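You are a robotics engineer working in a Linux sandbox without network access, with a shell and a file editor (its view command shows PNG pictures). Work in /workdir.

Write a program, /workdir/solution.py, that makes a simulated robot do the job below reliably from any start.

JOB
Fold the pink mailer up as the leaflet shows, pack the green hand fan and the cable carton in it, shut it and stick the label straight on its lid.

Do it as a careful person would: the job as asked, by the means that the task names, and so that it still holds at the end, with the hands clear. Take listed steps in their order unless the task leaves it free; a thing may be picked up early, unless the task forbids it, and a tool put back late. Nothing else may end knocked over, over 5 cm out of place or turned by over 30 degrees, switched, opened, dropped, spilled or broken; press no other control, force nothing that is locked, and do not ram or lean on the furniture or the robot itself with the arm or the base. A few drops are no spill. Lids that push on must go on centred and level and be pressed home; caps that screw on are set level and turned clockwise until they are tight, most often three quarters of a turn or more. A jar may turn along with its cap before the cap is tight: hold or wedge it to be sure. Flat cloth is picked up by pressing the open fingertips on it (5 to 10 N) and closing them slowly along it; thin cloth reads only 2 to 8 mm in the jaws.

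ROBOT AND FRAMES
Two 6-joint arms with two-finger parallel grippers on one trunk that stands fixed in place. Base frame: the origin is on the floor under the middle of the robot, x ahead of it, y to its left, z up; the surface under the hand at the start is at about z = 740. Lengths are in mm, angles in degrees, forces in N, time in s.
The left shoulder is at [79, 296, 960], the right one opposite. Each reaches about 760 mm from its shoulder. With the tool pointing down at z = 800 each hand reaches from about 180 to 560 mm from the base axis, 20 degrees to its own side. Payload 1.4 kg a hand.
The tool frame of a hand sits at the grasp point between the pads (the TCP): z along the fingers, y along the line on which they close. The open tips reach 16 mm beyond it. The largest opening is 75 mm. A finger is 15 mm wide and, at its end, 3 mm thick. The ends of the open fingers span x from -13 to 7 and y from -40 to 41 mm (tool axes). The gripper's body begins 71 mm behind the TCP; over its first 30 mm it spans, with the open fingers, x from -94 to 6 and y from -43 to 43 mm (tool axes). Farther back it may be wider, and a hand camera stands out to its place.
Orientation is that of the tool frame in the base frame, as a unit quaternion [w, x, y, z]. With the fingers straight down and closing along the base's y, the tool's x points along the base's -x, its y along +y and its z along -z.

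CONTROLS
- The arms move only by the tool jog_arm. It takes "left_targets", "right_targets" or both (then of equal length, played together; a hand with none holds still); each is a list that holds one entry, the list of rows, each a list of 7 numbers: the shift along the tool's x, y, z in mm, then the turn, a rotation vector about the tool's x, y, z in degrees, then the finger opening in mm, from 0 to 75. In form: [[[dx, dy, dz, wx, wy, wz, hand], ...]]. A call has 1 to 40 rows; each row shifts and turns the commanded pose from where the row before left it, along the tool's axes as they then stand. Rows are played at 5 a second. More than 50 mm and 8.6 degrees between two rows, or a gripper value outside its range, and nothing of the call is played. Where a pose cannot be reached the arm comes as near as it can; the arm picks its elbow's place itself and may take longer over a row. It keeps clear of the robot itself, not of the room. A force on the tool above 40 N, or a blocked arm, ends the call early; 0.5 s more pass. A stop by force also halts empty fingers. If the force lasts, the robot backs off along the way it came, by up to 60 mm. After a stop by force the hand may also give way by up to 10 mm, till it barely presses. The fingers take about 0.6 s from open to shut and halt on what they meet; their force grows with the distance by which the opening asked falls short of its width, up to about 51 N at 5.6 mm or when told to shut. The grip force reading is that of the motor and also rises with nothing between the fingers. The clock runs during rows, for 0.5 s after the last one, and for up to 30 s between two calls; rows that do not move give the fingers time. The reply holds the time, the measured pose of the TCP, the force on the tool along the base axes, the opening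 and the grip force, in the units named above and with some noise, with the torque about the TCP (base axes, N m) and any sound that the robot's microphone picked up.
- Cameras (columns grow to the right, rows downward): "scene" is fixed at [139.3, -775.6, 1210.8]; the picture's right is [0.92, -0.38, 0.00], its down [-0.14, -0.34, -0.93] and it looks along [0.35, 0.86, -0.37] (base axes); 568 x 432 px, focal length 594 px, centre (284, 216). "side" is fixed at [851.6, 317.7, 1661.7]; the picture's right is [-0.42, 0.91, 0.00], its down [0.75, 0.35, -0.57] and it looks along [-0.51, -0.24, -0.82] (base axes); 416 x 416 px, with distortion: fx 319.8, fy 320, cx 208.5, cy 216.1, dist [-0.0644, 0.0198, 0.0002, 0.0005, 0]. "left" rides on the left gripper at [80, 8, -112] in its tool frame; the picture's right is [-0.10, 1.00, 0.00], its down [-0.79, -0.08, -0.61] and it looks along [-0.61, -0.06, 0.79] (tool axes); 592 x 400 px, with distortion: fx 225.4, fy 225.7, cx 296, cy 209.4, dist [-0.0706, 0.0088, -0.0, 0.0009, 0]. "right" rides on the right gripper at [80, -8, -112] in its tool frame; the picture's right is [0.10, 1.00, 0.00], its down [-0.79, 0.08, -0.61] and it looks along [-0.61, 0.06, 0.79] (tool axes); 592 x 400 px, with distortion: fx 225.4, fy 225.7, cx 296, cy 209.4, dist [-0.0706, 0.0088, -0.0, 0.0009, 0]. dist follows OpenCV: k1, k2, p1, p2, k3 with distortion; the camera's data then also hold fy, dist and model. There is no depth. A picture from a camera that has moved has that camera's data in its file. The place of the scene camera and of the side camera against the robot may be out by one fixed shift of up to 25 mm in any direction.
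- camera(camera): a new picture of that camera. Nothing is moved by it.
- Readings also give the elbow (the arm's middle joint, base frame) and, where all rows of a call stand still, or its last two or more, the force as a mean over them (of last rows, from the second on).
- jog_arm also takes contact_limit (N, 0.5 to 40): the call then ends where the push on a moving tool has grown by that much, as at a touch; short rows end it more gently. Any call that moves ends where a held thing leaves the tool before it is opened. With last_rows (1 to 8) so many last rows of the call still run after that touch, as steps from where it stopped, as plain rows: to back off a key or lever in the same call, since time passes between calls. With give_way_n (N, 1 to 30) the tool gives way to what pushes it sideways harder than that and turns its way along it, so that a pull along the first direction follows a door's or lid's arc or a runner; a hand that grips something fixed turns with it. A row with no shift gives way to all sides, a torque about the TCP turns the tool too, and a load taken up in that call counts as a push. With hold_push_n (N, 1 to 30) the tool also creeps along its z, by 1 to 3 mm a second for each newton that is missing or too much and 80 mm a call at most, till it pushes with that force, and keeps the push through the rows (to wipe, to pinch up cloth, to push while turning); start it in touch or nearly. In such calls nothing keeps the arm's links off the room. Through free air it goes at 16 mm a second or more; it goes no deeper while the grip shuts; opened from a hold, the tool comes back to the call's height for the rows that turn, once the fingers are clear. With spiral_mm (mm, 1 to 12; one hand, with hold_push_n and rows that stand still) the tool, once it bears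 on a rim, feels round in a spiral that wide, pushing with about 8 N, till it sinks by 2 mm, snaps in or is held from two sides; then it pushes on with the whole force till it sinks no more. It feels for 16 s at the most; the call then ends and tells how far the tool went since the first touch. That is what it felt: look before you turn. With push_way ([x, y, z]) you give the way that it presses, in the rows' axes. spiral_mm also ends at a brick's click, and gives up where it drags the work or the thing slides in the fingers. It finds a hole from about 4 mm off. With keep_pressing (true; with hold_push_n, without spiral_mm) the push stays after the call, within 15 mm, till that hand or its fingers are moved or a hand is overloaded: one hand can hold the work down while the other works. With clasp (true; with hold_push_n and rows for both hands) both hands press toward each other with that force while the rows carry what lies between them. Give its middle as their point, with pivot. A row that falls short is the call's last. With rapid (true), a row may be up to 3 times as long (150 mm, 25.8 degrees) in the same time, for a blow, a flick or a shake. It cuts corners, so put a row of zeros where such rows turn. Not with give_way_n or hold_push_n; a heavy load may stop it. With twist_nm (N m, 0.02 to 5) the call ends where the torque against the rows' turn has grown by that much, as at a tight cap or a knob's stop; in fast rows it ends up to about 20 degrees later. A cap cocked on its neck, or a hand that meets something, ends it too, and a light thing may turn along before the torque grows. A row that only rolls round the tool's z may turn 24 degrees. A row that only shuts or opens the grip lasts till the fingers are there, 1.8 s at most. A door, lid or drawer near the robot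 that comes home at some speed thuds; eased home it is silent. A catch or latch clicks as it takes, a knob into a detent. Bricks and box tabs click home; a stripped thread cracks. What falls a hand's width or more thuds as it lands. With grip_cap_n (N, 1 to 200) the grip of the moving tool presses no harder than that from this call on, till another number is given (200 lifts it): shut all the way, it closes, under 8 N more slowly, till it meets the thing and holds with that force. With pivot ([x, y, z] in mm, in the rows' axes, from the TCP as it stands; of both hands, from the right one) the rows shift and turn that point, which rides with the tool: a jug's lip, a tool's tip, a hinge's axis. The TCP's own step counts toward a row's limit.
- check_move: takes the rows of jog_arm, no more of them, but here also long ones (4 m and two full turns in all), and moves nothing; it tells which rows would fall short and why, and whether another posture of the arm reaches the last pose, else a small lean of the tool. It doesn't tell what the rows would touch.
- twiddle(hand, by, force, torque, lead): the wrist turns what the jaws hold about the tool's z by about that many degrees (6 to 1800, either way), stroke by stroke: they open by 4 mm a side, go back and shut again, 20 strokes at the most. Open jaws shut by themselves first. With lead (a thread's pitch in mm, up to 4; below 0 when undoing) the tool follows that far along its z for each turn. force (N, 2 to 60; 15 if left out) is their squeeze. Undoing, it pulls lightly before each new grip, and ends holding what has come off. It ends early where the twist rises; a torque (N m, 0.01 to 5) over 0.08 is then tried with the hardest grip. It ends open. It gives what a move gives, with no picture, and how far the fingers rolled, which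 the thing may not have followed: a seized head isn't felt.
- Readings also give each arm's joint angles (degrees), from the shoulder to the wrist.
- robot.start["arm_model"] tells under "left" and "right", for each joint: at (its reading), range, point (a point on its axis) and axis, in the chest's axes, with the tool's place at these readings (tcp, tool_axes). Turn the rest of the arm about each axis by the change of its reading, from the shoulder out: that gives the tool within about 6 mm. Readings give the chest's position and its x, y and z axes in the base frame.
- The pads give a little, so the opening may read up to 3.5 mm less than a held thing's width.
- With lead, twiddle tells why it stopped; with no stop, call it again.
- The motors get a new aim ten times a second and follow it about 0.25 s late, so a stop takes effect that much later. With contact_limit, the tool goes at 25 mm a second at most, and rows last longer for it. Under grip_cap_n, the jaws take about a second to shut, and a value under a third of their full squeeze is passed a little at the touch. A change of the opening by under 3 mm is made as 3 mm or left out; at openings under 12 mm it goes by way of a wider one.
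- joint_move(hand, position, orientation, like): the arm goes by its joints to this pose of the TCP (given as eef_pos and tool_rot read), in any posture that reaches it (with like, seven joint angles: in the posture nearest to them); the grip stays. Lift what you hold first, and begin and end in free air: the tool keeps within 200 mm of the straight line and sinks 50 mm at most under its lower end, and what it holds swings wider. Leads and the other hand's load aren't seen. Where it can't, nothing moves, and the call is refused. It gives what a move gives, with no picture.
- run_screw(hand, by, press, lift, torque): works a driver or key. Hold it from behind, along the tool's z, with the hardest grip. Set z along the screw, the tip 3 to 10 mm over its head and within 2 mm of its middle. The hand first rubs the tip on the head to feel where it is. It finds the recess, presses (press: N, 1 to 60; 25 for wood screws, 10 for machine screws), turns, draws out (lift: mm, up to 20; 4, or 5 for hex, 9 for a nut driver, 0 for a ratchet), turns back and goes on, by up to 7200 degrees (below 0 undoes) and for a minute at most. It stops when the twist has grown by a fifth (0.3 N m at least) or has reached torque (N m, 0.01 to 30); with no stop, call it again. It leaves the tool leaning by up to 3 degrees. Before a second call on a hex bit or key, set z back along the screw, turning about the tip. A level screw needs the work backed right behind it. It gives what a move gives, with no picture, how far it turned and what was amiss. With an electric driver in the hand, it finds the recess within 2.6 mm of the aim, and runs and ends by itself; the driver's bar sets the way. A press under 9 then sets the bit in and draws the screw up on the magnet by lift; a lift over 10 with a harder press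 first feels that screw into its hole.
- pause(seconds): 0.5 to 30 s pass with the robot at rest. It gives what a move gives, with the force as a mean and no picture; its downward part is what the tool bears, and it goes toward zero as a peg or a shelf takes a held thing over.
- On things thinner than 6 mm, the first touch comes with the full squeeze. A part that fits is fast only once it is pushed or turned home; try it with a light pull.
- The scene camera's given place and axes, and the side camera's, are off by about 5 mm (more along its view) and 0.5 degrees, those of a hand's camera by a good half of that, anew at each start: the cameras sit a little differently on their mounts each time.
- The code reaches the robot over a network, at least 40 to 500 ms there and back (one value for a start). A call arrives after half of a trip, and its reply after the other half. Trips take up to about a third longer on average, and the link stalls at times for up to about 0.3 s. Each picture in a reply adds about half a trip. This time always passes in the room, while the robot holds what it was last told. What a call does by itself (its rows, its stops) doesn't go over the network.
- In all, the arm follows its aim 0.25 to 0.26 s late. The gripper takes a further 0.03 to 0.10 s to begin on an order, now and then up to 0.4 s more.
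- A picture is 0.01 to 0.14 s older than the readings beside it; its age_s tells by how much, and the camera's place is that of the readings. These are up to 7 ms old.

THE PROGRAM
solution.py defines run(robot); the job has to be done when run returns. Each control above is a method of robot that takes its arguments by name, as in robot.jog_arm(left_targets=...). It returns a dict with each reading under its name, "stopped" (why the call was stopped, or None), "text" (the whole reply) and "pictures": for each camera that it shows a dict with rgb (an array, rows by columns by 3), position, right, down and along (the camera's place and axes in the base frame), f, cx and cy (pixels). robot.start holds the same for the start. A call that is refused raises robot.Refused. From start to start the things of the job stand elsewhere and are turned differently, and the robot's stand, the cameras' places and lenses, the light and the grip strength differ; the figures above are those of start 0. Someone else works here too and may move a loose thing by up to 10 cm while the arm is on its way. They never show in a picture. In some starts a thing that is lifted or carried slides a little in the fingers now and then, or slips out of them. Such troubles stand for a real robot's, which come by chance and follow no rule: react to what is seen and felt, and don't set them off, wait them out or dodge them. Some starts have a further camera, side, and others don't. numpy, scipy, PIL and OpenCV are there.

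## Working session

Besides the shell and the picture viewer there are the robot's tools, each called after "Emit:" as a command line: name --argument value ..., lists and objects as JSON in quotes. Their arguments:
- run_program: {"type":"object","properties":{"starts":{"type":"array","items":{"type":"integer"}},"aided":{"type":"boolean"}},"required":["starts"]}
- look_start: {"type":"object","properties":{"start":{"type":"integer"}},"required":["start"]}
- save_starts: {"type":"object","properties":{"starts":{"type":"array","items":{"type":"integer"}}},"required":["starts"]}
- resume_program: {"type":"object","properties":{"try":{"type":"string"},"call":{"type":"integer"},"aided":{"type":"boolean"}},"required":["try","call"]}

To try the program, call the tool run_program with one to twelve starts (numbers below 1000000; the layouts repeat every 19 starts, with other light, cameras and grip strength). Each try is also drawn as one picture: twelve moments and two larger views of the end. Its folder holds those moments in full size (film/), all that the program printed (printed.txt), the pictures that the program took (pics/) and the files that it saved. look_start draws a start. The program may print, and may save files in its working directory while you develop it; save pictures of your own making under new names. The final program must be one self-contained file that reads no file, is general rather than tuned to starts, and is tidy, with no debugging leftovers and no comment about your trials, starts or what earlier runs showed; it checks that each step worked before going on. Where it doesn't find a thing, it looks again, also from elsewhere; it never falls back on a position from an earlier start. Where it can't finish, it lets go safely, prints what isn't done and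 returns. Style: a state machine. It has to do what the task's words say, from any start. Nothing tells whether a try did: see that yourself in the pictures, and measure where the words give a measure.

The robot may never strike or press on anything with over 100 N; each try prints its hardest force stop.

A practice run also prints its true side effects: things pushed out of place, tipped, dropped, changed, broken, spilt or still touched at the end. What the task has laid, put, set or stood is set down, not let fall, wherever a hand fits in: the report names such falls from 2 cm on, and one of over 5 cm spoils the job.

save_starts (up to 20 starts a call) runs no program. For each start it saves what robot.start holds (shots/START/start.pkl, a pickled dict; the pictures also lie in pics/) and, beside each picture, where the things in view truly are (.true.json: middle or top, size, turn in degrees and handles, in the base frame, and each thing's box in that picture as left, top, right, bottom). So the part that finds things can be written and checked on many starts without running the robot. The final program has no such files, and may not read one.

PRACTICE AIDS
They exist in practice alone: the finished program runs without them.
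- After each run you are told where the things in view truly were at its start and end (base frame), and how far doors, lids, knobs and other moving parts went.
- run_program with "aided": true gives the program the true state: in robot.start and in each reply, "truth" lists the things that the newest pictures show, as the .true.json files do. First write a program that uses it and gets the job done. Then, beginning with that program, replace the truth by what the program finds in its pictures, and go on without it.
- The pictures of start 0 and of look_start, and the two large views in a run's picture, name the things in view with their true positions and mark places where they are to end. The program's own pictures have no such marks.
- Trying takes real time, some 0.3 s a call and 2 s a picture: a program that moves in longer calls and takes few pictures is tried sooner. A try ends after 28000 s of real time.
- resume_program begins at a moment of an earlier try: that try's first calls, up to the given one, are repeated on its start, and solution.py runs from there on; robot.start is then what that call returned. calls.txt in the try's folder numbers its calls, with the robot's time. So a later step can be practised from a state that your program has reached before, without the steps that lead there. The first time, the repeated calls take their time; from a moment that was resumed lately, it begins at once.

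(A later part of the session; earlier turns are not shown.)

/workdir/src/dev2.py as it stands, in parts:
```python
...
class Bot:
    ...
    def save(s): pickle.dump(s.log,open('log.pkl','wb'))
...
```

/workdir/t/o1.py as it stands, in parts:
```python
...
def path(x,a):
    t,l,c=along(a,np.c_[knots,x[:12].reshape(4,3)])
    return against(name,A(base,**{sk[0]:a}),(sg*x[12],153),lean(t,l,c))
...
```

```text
truly, at the start (base frame, mm): pink mailer middle [427.0, -104.0, 741.0], turned -97.0 degrees; green hand fan middle [533.0, 200.0, 761.0], turned -5.0 degrees; pink mailer inside top [431.0, -105.0, 743.0], turned -97.0 degrees; cable carton middle [346.0, 206.0, 749.0], turned -7.0 degrees; label middle [650.0, -397.0, 815.0], turned -119.0 degrees; pink mailer left front ear middle [347.0, 44.0, 741.0], turned to -0.0 degrees (shut 90.0, open 0.0); pink mailer front wall middle [329.0, -92.0, 741.0], turned to 0.0 degrees (shut 90.0, open 0.0); pink mailer right front ear middle [314.0, -229.0, 741.0], turned to -0.0 degrees (shut 90.0, open 0.0); pink mailer right outer wall middle [409.0, -254.0, 741.0], turned to -0.0 degrees (shut 90.0, open 0.0); pink mailer left outer wall middle [445.0, 46.0, 741.0], turned to -0.0 degrees (shut 90.0, open 0.0); pink mailer left wall top middle [450.0, 86.0, 741.0], turned to 0.0 degrees (shut 90.0, open 0.0); pink mailer right wall top middle [404.0, -295.0, 741.0], turned to 0.0 degrees (shut 90.0, open 0.0); pink mailer left inner wall middle [455.0, 126.0, 741.0], turned to 0.0 degrees (shut 90.0, open 0.0); pink mailer right inner wall middle [399.0, -335.0, 741.0], turned to 0.0 degrees (shut 90.0, open 0.0); pink mailer back wall middle [526.0, -116.0, 741.0], turned to -0.0 degrees (shut 90.0, open 0.0);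 pink mailer right back ear middle [508.0, -253.0, 741.0], turned to 0.0 degrees (shut 90.0, open 0.0)
truly, at the end (base frame, mm): label middle [387.0, 7.0, 817.0], turned -91.0 degrees; pink mailer left wall top middle [387.0, 118.0, 817.0], turned to 90.1 degrees (shut 90.0, open 0.0); pink mailer right wall top middle [385.0, -103.0, 817.0], turned to 89.8 degrees (shut 90.0, open 0.0); pink mailer left outer wall middle [387.0, 121.0, 779.0], turned to 89.6 degrees (shut 90.0, open 0.0); pink mailer left inner wall middle [387.0, 114.0, 780.0], turned to 89.3 degrees (shut 90.0, open 0.0); pink mailer right outer wall middle [385.0, -106.0, 779.0], turned to 89.6 degrees (shut 90.0, open 0.0); pink mailer right lid wing middle [386.0, -94.0, 787.0], turned to 91.5 degrees (shut 90.0, open 0.0); pink mailer right inner wall middle [385.0, -99.0, 780.0], turned to 89.7 degrees (shut 90.0, open 0.0); pink mailer lid middle [386.0, 7.0, 815.0], turned to 90.2 degrees (shut 90.0, open 0.0); pink mailer tuck flap middle [327.0, 8.0, 780.0], turned to 89.5 degrees (shut 90.0, open 0.0); pink mailer back wall middle [447.0, 7.0, 779.0], turned to 91.0 degrees (shut 90.0, open 0.0); pink mailer front wall middle [324.0, 8.0, 779.0], turned to 89.3 degrees (shut 90.0, open 0.0); label feeder middle [678.0, -413.0, 777.0], turned -120.0 degrees
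truly, parts that move: pink mailer left front ear turns from 90 (shut) to 0 (open) degrees: -0 at the start, -27.8 to 152.6 on the way, 89.5 at the end; pink mailer front wall turns from 90 (shut) to 0 (open) degrees: 0 at the start, 0 to 148.5 on the way, 89.3 at the end; pink mailer right front ear turns from 90 (shut) to 0 (open) degrees: -0 at the start, -27.8 to 152.3 on the way, 90 at the end; pink mailer right outer wall turns from 90 (shut) to 0 (open) degrees: -0 at the start, -0.1 to 90.3 on the way, 89.6 at the end; pink mailer left outer wall turns from 90 (shut) to 0 (open) degrees: -0 at the start, -0.1 to 90.3 on the way, 89.6 at the end; pink mailer left wall top turns from 90 (shut) to 0 (open) degrees: 0 at the start, 0 to 99.5 on the way, 90.1 at the end; pink mailer right wall top turns from 90 (shut) to 0 (open) degrees: 0 at the start, 0 to 91.5 on the way, 89.8 at the end; pink mailer left inner wall turns from 90 (shut) to 0 (open) degrees: 0 at the start, 0 to 110.6 on the way, 89.3 at the end
The mailer is folded, packed, shut and labelled.

start 245: the program ran to its end; ended at 1015 s after 645 calls; force stops 0; side effects: none; picture: runs/116_start245/film.png
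truly, at the start (base frame, mm): pink mailer middle [369.0, 75.0, 741.0], turned -88.0 degrees; green hand fan middle [432.0, 439.0, 761.0], turned -150.0 degrees; pink mailer inside top [373.0, 76.0, 743.0], turned -88.0 degrees; cable carton middle [605.0, 401.0, 749.0], turned -83.0 degrees; label middle [514.0, -243.0, 815.0], turned -90.0 degrees; pink mailer left inner wall middle [359.0, 307.0, 741.0], turned to 0.0 degrees (shut 90.0, open 0.0); pink mailer right front ear middle [277.0, -66.0, 741.0], turned to -0.0 degrees (shut 90.0, open 0.0); pink mailer front wall middle [270.0, 71.0, 741.0], turned to 0.0 degrees (shut 90.0, open 0.0); pink mailer left wall top middle [361.0, 267.0, 741.0], turned to 0.0 degrees (shut 90.0, open 0.0); pink mailer right outer wall middle [375.0, -75.0, 741.0], turned to -0.0 degrees (shut 90.0, open 0.0); pink mailer left outer wall middle [363.0, 226.0, 741.0], turned to 0.0 degrees (shut 90.0, open 0.0); pink mailer right wall top middle [377.0, -116.0, 741.0], turned to 0.0 degrees (shut 90.0, open 0.0); pink mailer left front ear middle [265.0, 209.0, 741.0], turned to -0.0 degrees (shut 90.0, open 0.0); pink mailer left back ear middle [461.0, 217.0, 741.0], turned to 0.0 degrees (shut 90.0, open 0.0); pink mailer right inner wall middle [378.0, -156.0, 741.0], turned to 0.0 degrees (shut 90.0, open 0.0); pink mailer right back ear middle [472.0, -58.0, 741.0], turned to 0.0 degrees (shut 90.0, open 0.0)
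truly, at the end (base frame, mm): label middle [377.0, 126.0, 817.0], turned -91.0 degrees; pink mailer left wall top middle [380.0, 236.0, 816.0], turned to 91.2 degrees (shut 90.0, open 0.0); pink mailer right wall top middle [375.0, 15.0, 817.0], turned to 89.4 degrees (shut 90.0, open 0.0); pink mailer left outer wall middle [380.0, 239.0, 779.0], turned to 89.6 degrees (shut 90.0, open 0.0); pink mailer right outer wall middle [375.0, 12.0, 779.0], turned to 89.6 degrees (shut 90.0, open 0.0); pink mailer left inner wall middle [380.0, 232.0, 779.0], turned to 88.3 degrees (shut 90.0, open 0.0); pink mailer right lid wing middle [376.0, 25.0, 787.0], turned to 93.9 degrees (shut 90.0, open 0.0); pink mailer right inner wall middle [375.0, 19.0, 780.0], turned to 90.1 degrees (shut 90.0, open 0.0); pink mailer lid middle [377.0, 125.0, 815.0], turned to 90.4 degrees (shut 90.0, open 0.0); pink mailer tuck flap middle [318.0, 127.0, 779.0], turned to 89.3 degrees (shut 90.0, open 0.0); pink mailer back wall middle [438.0, 124.0, 779.0], turned to 91.0 degrees (shut 90.0, open 0.0); pink mailer front wall middle [315.0, 127.0, 779.0], turned to 89.3 degrees (shut 90.0, open 0.0); label feeder middle [547.0, -243.0, 777.0], turned -91.0 degrees
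truly, parts that move: pink mailer left inner wall turns from 90 (shut) to 0 (open) degrees: 0 at the start, 0 to 108.1 on the way, 88.3 at the end; pink mailer right front ear turns from 90 (shut) to 0 (open) degrees: -0 at the start, -23.1 to 153.9 on the way, 90 at the end; pink mailer front wall turns from 90 (shut) to 0 (open) degrees: 0 at the start, 0 to 146.4 on the way, 89.3 at the end; pink mailer left wall top turns from 90 (shut) to 0 (open) degrees: 0 at the start, 0 to 99.1 on the way, 91.2 at the end; pink mailer right outer wall turns from 90 (shut) to 0 (open) degrees: -0 at the start, -0.1 to 90.3 on the way, 89.6 at the end; pink mailer left outer wall turns from 90 (shut) to 0 (open) degrees: 0 at the start, -0.1 to 90.3 on the way, 89.6 at the end; pink mailer right wall top turns from 90 (shut) to 0 (open) degrees: 0 at the start, 0 to 90.9 on the way, 89.4 at the end; pink mailer left front ear turns from 90 (shut) to 0 (open) degrees: -0 at the start, -23.1 to 153 on the way, 89.5 at the end
release_label: the move cannot be made: right hand would fall short: row 6 (row 6: the arm would meet the other arm; short by 4.0 mm and 0.0 degrees; no clear posture reaches the last pose from here; it does with the tool turned by [1.0, 15.0, 1.0] degrees about the base axes)
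The mailer is folded, packed, shut and labelled.

start 246: the program ran to its end; ended at 999 s after 614 calls; force stops 0; side effects: none; picture: runs/116_start246/film.png
truly, at the start (base frame, mm): pink mailer middle [307.0, 45.0, 741.0], turned -85.0 degrees; green hand fan middle [309.0, 414.0, 761.0], turned -179.0 degrees; pink mailer inside top [311.0, 46.0, 743.0], turned -85.0 degrees; cable carton middle [580.0, 373.0, 749.0], turned 159.0 degrees; label middle [508.0, -278.0, 815.0], turned -109.0 degrees; pink mailer left wall top middle [291.0, 237.0, 741.0], turned to 0.0 degrees (shut 90.0, open 0.0); pink mailer left inner wall middle [288.0, 277.0, 741.0], turned to 0.0 degrees (shut 90.0, open 0.0); pink mailer left outer wall middle [294.0, 196.0, 741.0], turned to 0.0 degrees (shut 90.0, open 0.0); pink mailer right front ear middle [220.0, -100.0, 741.0], turned to -0.0 degrees (shut 90.0, open 0.0); pink mailer right outer wall middle [319.0, -105.0, 741.0], turned to -0.0 degrees (shut 90.0, open 0.0); pink mailer left back ear middle [393.0, 190.0, 741.0], turned to 0.0 degrees (shut 90.0, open 0.0); pink mailer front wall middle [208.0, 37.0, 741.0], turned to 0.0 degrees (shut 90.0, open 0.0); pink mailer right wall top middle [322.0, -146.0, 741.0], turned to 0.0 degrees (shut 90.0, open 0.0); pink mailer left front ear middle [198.0, 175.0, 741.0], turned to -0.0 degrees (shut 90.0, open 0.0); pink mailer right inner wall middle [325.0, -186.0, 741.0], turned to 0.0 degrees (shut 90.0, open 0.0); pink mailer right back ear middle [415.0, -84.0, 741.0], turned to 0.0 degrees (shut 90.0, open 0.0)
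truly, at the end (base frame, mm): label middle [377.0, 128.0, 817.0], turned -91.0 degrees; pink mailer left wall top middle [379.0, 239.0, 817.0], turned to 90.3 degrees (shut 90.0, open 0.0); pink mailer right wall top middle [375.0, 18.0, 817.0], turned to 89.6 degrees (shut 90.0, open 0.0); pink mailer left outer wall middle [380.0, 242.0, 779.0], turned to 89.6 degrees (shut 90.0, open 0.0); pink mailer right outer wall middle [375.0, 15.0, 779.0], turned to 89.6 degrees (shut 90.0, open 0.0); pink mailer left inner wall middle [379.0, 235.0, 780.0], turned to 89.1 degrees (shut 90.0, open 0.0); pink mailer right lid wing middle [376.0, 29.0, 787.0], turned to 94.2 degrees (shut 90.0, open 0.0); pink mailer right inner wall middle [375.0, 22.0, 780.0], turned to 89.9 degrees (shut 90.0, open 0.0); pink mailer lid middle [377.0, 129.0, 815.0], turned to 90.3 degrees (shut 90.0, open 0.0); pink mailer tuck flap middle [318.0, 130.0, 780.0], turned to 89.4 degrees (shut 90.0, open 0.0); pink mailer back wall middle [438.0, 127.0, 779.0], turned to 91.0 degrees (shut 90.0, open 0.0); pink mailer front wall middle [315.0, 130.0, 779.0], turned to 89.3 degrees (shut 90.0, open 0.0); label feeder middle [540.0, -288.0, 777.0], turned -109.0 degrees; mailer leaflet middle [813.0, -23.0, 873.0], turned -81.0 degrees
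truly, parts that move: pink mailer left wall top turns from 90 (shut) to 0 (open) degrees: 0 at the start, 0 to 96 on the way, 90.3 at the end; pink mailer left inner wall turns from 90 (shut) to 0 (open) degrees: 0 at the start, 0 to 110.6 on the way, 89.1 at the end; pink mailer left outer wall turns from 90 (shut) to 0 (open) degrees: 0 at the start, -0.1 to 90.3 on the way, 89.6 at the end; pink mailer right front ear turns from 90 (shut) to 0 (open) degrees: -0 at the start, -21.8 to 155.6 on the way, 90 at the end; pink mailer right outer wall turns from 90 (shut) to 0 (open) degrees: -0 at the start, -0.1 to 90.3 on the way, 89.6 at the end; pink mailer left back ear turns from 90 (shut) to 0 (open) degrees: 0 at the start, -33.7 to 153 on the way, 89.6 at the end; pink mailer front wall turns from 90 (shut) to 0 (open) degrees: 0 at the start, 0 to 145.9 on the way, 89.3 at the end; pink mailer right wall top turns from 90 (shut) to 0 (open) degrees: 0 at the start, 0 to 92.3 on the way, 89.6 at the end
release_label: the move cannot be made: right hand would fall short: row 5, 6 (row 5: the arm would meet the other arm; short by 4.0 mm and 0.0 degrees; no clear posture reaches the last pose from here; it does with the tool turned by [1.0, 15.0, 0.0] degrees about the base axes)
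The mailer is folded, packed, shut and labelled.

start 247: the program ran to its end; ended at 968 s after 600 calls; force stops 0; side effects: none; picture: runs/116_start247/film.png
truly, at the start (base frame, mm): pink mailer middle [327.0, -46.0, 741.0], turned -95.0 degrees; green hand fan middle [279.0, 425.0, 761.0], turned 143.0 degrees; pink mailer inside top [331.0, -46.0, 743.0], turned -95.0 degrees; cable carton middle [506.0, 403.0, 749.0], turned -171.0 degrees; label middle [492.0, -310.0, 815.0], turned -108.0 degrees; pink mailer front wall middle [228.0, -37.0, 741.0], turned to 0.0 degrees (shut 90.0, open 0.0); pink mailer left inner wall middle [348.0, 185.0, 741.0], turned to 0.0 degrees (shut 90.0, open 0.0); pink mailer left wall top middle [345.0, 145.0, 741.0], turned to 0.0 degrees (shut 90.0, open 0.0); pink mailer left outer wall middle [341.0, 104.0, 741.0], turned to 0.0 degrees (shut 90.0, open 0.0); pink mailer left front ear middle [242.0, 100.0, 741.0], turned to -0.0 degrees (shut 90.0, open 0.0); pink mailer right front ear middle [217.0, -174.0, 741.0], turned to -0.0 degrees (shut 90.0, open 0.0); pink mailer back wall middle [425.0, -55.0, 741.0], turned to -0.0 degrees (shut 90.0, open 0.0); pink mailer right outer wall middle [313.0, -196.0, 741.0], turned to -0.0 degrees (shut 90.0, open 0.0); pink mailer left back ear middle [437.0, 82.0, 741.0], turned to 0.0 degrees (shut 90.0, open 0.0); pink mailer right wall top middle [309.0, -237.0, 741.0], turned to 0.0 degrees (shut 90.0, open 0.0); pink mailer right back ear middle [411.0, -192.0, 741.0], turned to 0.0 degrees (shut 90.0, open 0.0)
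truly, at the end (base frame, mm): label middle [374.0, 129.0, 817.0], turned -90.0 degrees; pink mailer left wall top middle [375.0, 239.0, 816.0], turned to 90.9 degrees (shut 90.0, open 0.0); pink mailer right wall top middle [371.0, 18.0, 817.0], turned to 89.9 degrees (shut 90.0, open 0.0); pink mailer left outer wall middle [375.0, 242.0, 779.0], turned to 89.6 degrees (shut 90.0, open 0.0); pink mailer right outer wall middle [371.0, 15.0, 779.0], turned to 89.6 degrees (shut 90.0, open 0.0); pink mailer left inner wall middle [374.0, 235.0, 779.0], turned to 88.5 degrees (shut 90.0, open 0.0); pink mailer right lid wing middle [372.0, 28.0, 787.0], turned to 93.2 degrees (shut 90.0, open 0.0); pink mailer right inner wall middle [371.0, 22.0, 780.0], turned to 89.6 degrees (shut 90.0, open 0.0); pink mailer lid middle [373.0, 129.0, 815.0], turned to 90.3 degrees (shut 90.0, open 0.0); pink mailer back wall middle [434.0, 128.0, 779.0], turned to 91.0 degrees (shut 90.0, open 0.0); pink mailer tuck flap middle [314.0, 130.0, 780.0], turned to 89.4 degrees (shut 90.0, open 0.0); pink mailer front wall middle [311.0, 130.0, 779.0], turned to 89.3 degrees (shut 90.0, open 0.0); label feeder middle [523.0, -320.0, 777.0], turned -108.0 degrees; mailer leaflet middle [761.0, -32.0, 873.0], turned -96.0 degrees
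truly, parts that move: pink mailer front wall turns from 90 (shut) to 0 (open) degrees: 0 at the start, 0 to 147 on the way, 89.3 at the end; pink mailer left inner wall turns from 90 (shut) to 0 (open) degrees: 0 at the start, 0 to 108.5 on the way, 88.5 at the end; pink mailer left wall top turns from 90 (shut) to 0 (open) degrees: 0 at the start, 0 to 99.5 on the way, 90.9 at the end; pink mailer left outer wall turns from 90 (shut) to 0 (open) degrees: 0 at the start, -0.1 to 90.3 on the way, 89.6 at the end; pink mailer left front ear turns from 90 (shut) to 0 (open) degrees: -0 at the start, -24.7 to 155.8 on the way, 89.6 at the end; pink mailer right front ear turns from 90 (shut) to 0 (open) degrees: -0 at the start, -24.7 to 155.9 on the way, 90 at the end; pink mailer back wall turns from 90 (shut) to 0 (open) degrees: -0 at the start, -1.2 to 149.6 on the way, 91 at the end; pink mailer right outer wall turns from 90 (shut) to 0 (open) degrees: -0 at the start, -0.1 to 90.3 on the way, 89.6 at the end
The mailer is folded, packed, shut and labelled.
```

```bash
cd /workdir; cat > t/ends.py <<'E'
import sys,glob,json,os,numpy as np
from PIL import Image, ImageDraw
runs=sorted(glob.glob(f'/workdir/runs/{sys.argv[1]}_start*')); w,h=330,223
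S=Image.new('RGB',(w*6,h*((2*len(runs)+5)//6)))
for i,r in enumerate(runs):
    lefts=sorted(glob.glob(r+'/pics/*_left.png'))
    def teal(f):
        a=np.array(Image.open(f).convert('RGB')).astype(float)[:200,200:400]; R,G,B=a.transpose(2,0,1)
        fan=((G>1.2*R)&(G>1.15*B)&(R>60)).mean(); pink=(R>1.15*G).mean(); white=((abs(R-G)<.12*G)&(G>100))[:60].mean()
        return min(fan,.08)*min(pink,.3)*min(white,.15)
    cand=[f for f in lefts[len(lefts)//2:]]
    box=max(cand,key=teal)
    for k,f in enumerate((box,sorted(glob.glob(r+'/pics/*_right.png'))[-1])):
        im=Image.open(f).convert('RGB').resize((w,h)); ImageDraw.Draw(im).text((4,4),r[-3:]+' '+os.path.basename(f),fill=(255,255,0)); n=2*i+k; S.paste(im,(w*(n%6),h*(n//6)))
S.save('/workdir/tmp/a.png')
E
python3 t/ends.py 116; tail -48 runs/116_start245/calls.txt | tr '\n' ';'; echo; ls runs/116_start245/pics | grep png | tail -14 | tr '\n' ' '
```

```text
598 935.6 s jog_arm;599 935.9 s check_move;600 938.5 s jog_arm;601 938.8 s check_move;602 940.5 s jog_arm;603 940.8 s check_move;604 948.6 s jog_arm;605 948.9 s check_move;606 952.5 s jog_arm;607 952.8 s camera;608 953.2 s check_move;609 956.2 s jog_arm;610 956.5 s check_move;611 956.7 s check_move;612 958.7 s jog_arm;613 959.0 s check_move;614 959.2 s check_move;615 961.6 s jog_arm;616 962.2 s check_move;617 967.5 s jog_arm;618 967.8 s check_move;619 969.2 s jog_arm;620 969.5 s check_move;621 970.8 s jog_arm;622 971.1 s camera;623 971.5 s camera;624 971.9 s camera;625 972.4 s camera;626 973.7 s check_move;627 975.1 s jog_arm;628 975.4 s check_move;629 979.2 s jog_arm;630 979.4 s camera;631 980.0 s check_move;632 981.8 s jog_arm;633 982.1 s check_move;634 990.9 s jog_arm;635 991.1 s check_move;636 999.9 s jog_arm;637 1000.2 s check_move;638 1007.5 s jog_arm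;639 1007.8 s check_move;640 1009.6 s jog_arm;641 1009.8 s camera;642 1010.3 s check_move;643 1014.0 s jog_arm;644 1014.3 s camera;645 1014.7 s camera;
596_side.png 597_left.png 604_right.png 607_right.png 625_left.png 649_left.png 665_scene.png 666_side.png 667_right.png 668_left.png 673_left.png 684_left.png 687_right.png 688_scene.png 
```

View /workdir/tmp/a.png

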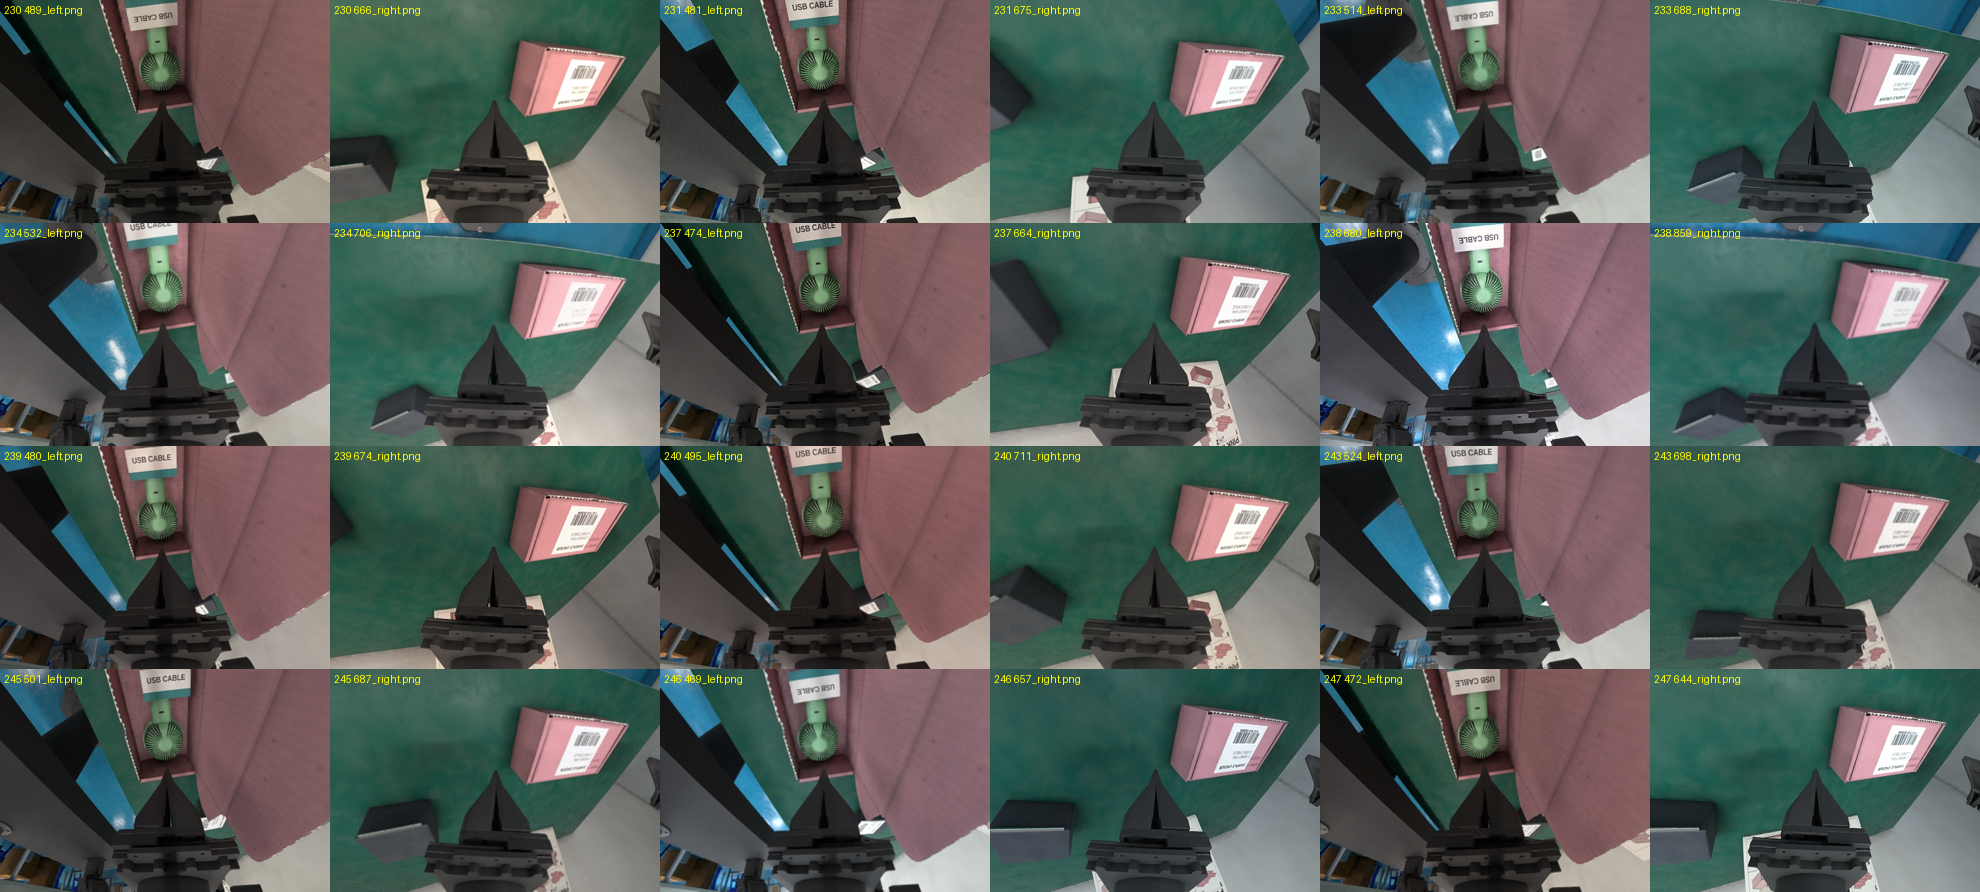

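```bash
cd /workdir; cmp solution.py tmp/final_116.py && echo same; head -22 solution.py; grep -n '#' solution.py | cut -c1-150; grep -n -i 'print(\|open(\|pickle\|start [0-9]\|trial\|earlier\|debug' solution.py | cut -c1-150
```

```text
same
"""Fold a roll-end mailer, pack a fan and a carton in it, shut it and label it.

Lengths are in mm, angles in degrees, forces in N. Poses are 4 x 4 matrices. The mailer's frame
lies under the middle of its base, with X toward the lid, Y to the left and Z up.
"""
import copy
import re
from collections import Counter
from contextlib import suppress
from typing import NamedTuple

import cv2
import numpy as np
from scipy.ndimage import map_coordinates
from scipy.optimize import least_squares
from scipy.sparse.csgraph import dijkstra
from scipy.spatial.transform import Rotation

HANDS = ('left', 'right')
SIDE = {'left': 1, 'right': -1}
OTHER = {'left': 'right', 'right': 'left'}
TABLE = 740.
30:# ---------------------------------------------------------------- geometry
117:# ---------------------------------------------------------------- the arms' kinematics
120:JOINT_STIFFNESS = np.array([80, 80, 80, 10, 10, 10.])  # N m per radian
235:# ---------------------------------------------------------------- the mailer
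311:# ---------------------------------------------------------------- pictures
428:# ---------------------------------------------------------------- maps of the table
465:# ---------------------------------------------------------------- tracking
584:                spread[part] = (1.5, 1.5, 1.5, 3, 3, 2.5,  # joint offsets
585:                                .25, .25, .25, 2, 2, 4,  # camera mount
586:                                8, 8, 4, .7, .7,  # shift and tilt of the arm's foot
587:                                .04, .06, .25, .3)  # sag per N m
760:# ---------------------------------------------------------------- clearance and free paths
779:# Balls (x, y, z, radius) that fill one finger, the tool, and the links by their joint's number.
887:# ---------------------------------------------------------------- motion
1013:# ---------------------------------------------------------------- ways of the left hand in the mailer's frame
1204:# Ways in the room from which the left hand's camera sees the table, and the mailer closely.
1211:# ---------------------------------------------------------------- the goods
1284:# ---------------------------------------------------------------- the label, in a frame at its middle with x away from its free end
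1360:# ---------------------------------------------------------------- what all the steps share
1404:    # ------------------------------------------------------------ looking
1469:    # ------------------------------------------------------------ moving about the mailer
1581:# ---------------------------------------------------------------- the job
1593:    # ------------------------------------------------------------ getting ready
1707:    # ------------------------------------------------------------ handling the goods
1770:    # ------------------------------------------------------------ front wall and back wall
1885:    # ------------------------------------------------------------ ears and side walls
2013:    # ------------------------------------------------------------ packing and shutting
2095:    # ------------------------------------------------------------ the label
2227:    # ------------------------------------------------------------ after trouble
1442:        trial = copy.deepcopy(self.tracker)
1443:        trial.drift()
1445:            trial.update(view)
1447:            self.tracker.expect(hinge, trial.scan(views, hinge, min(before[hinge], angle) - 9, max(before[hinge], angle) + 16))
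1619:        covered = self.footprint([apply(self.box, shape) for shape in PANEL_SHAPES]
1638:    def footprint(shapes):
1648:        area = self.footprint([apply(T, shape) for T in stations + path for shape in PANEL_SHAPES])
1693:        others = self.footprint([apply(T, hull) for other, T in self.things.items() if other != name for hull in GOODS[other].looks])
1900:    def ears_open(self, hand):
1982:        if self.ears_open('right'):
2007:        if self.ears_open('left'):
2034:                self.park(name, self.footprint([apply(self.box, shape * 1.1) for shape in PANEL_SHAPES[:4]]) > 0)
2270:        print(f'{step}: {trouble}')
2289:        print('The mailer is folded, packed, shut and labelled.')
2292:        print('Not done:', ', '.join(name.replace('_', ' ') for name in STATES[STATES.index(state):]))
```

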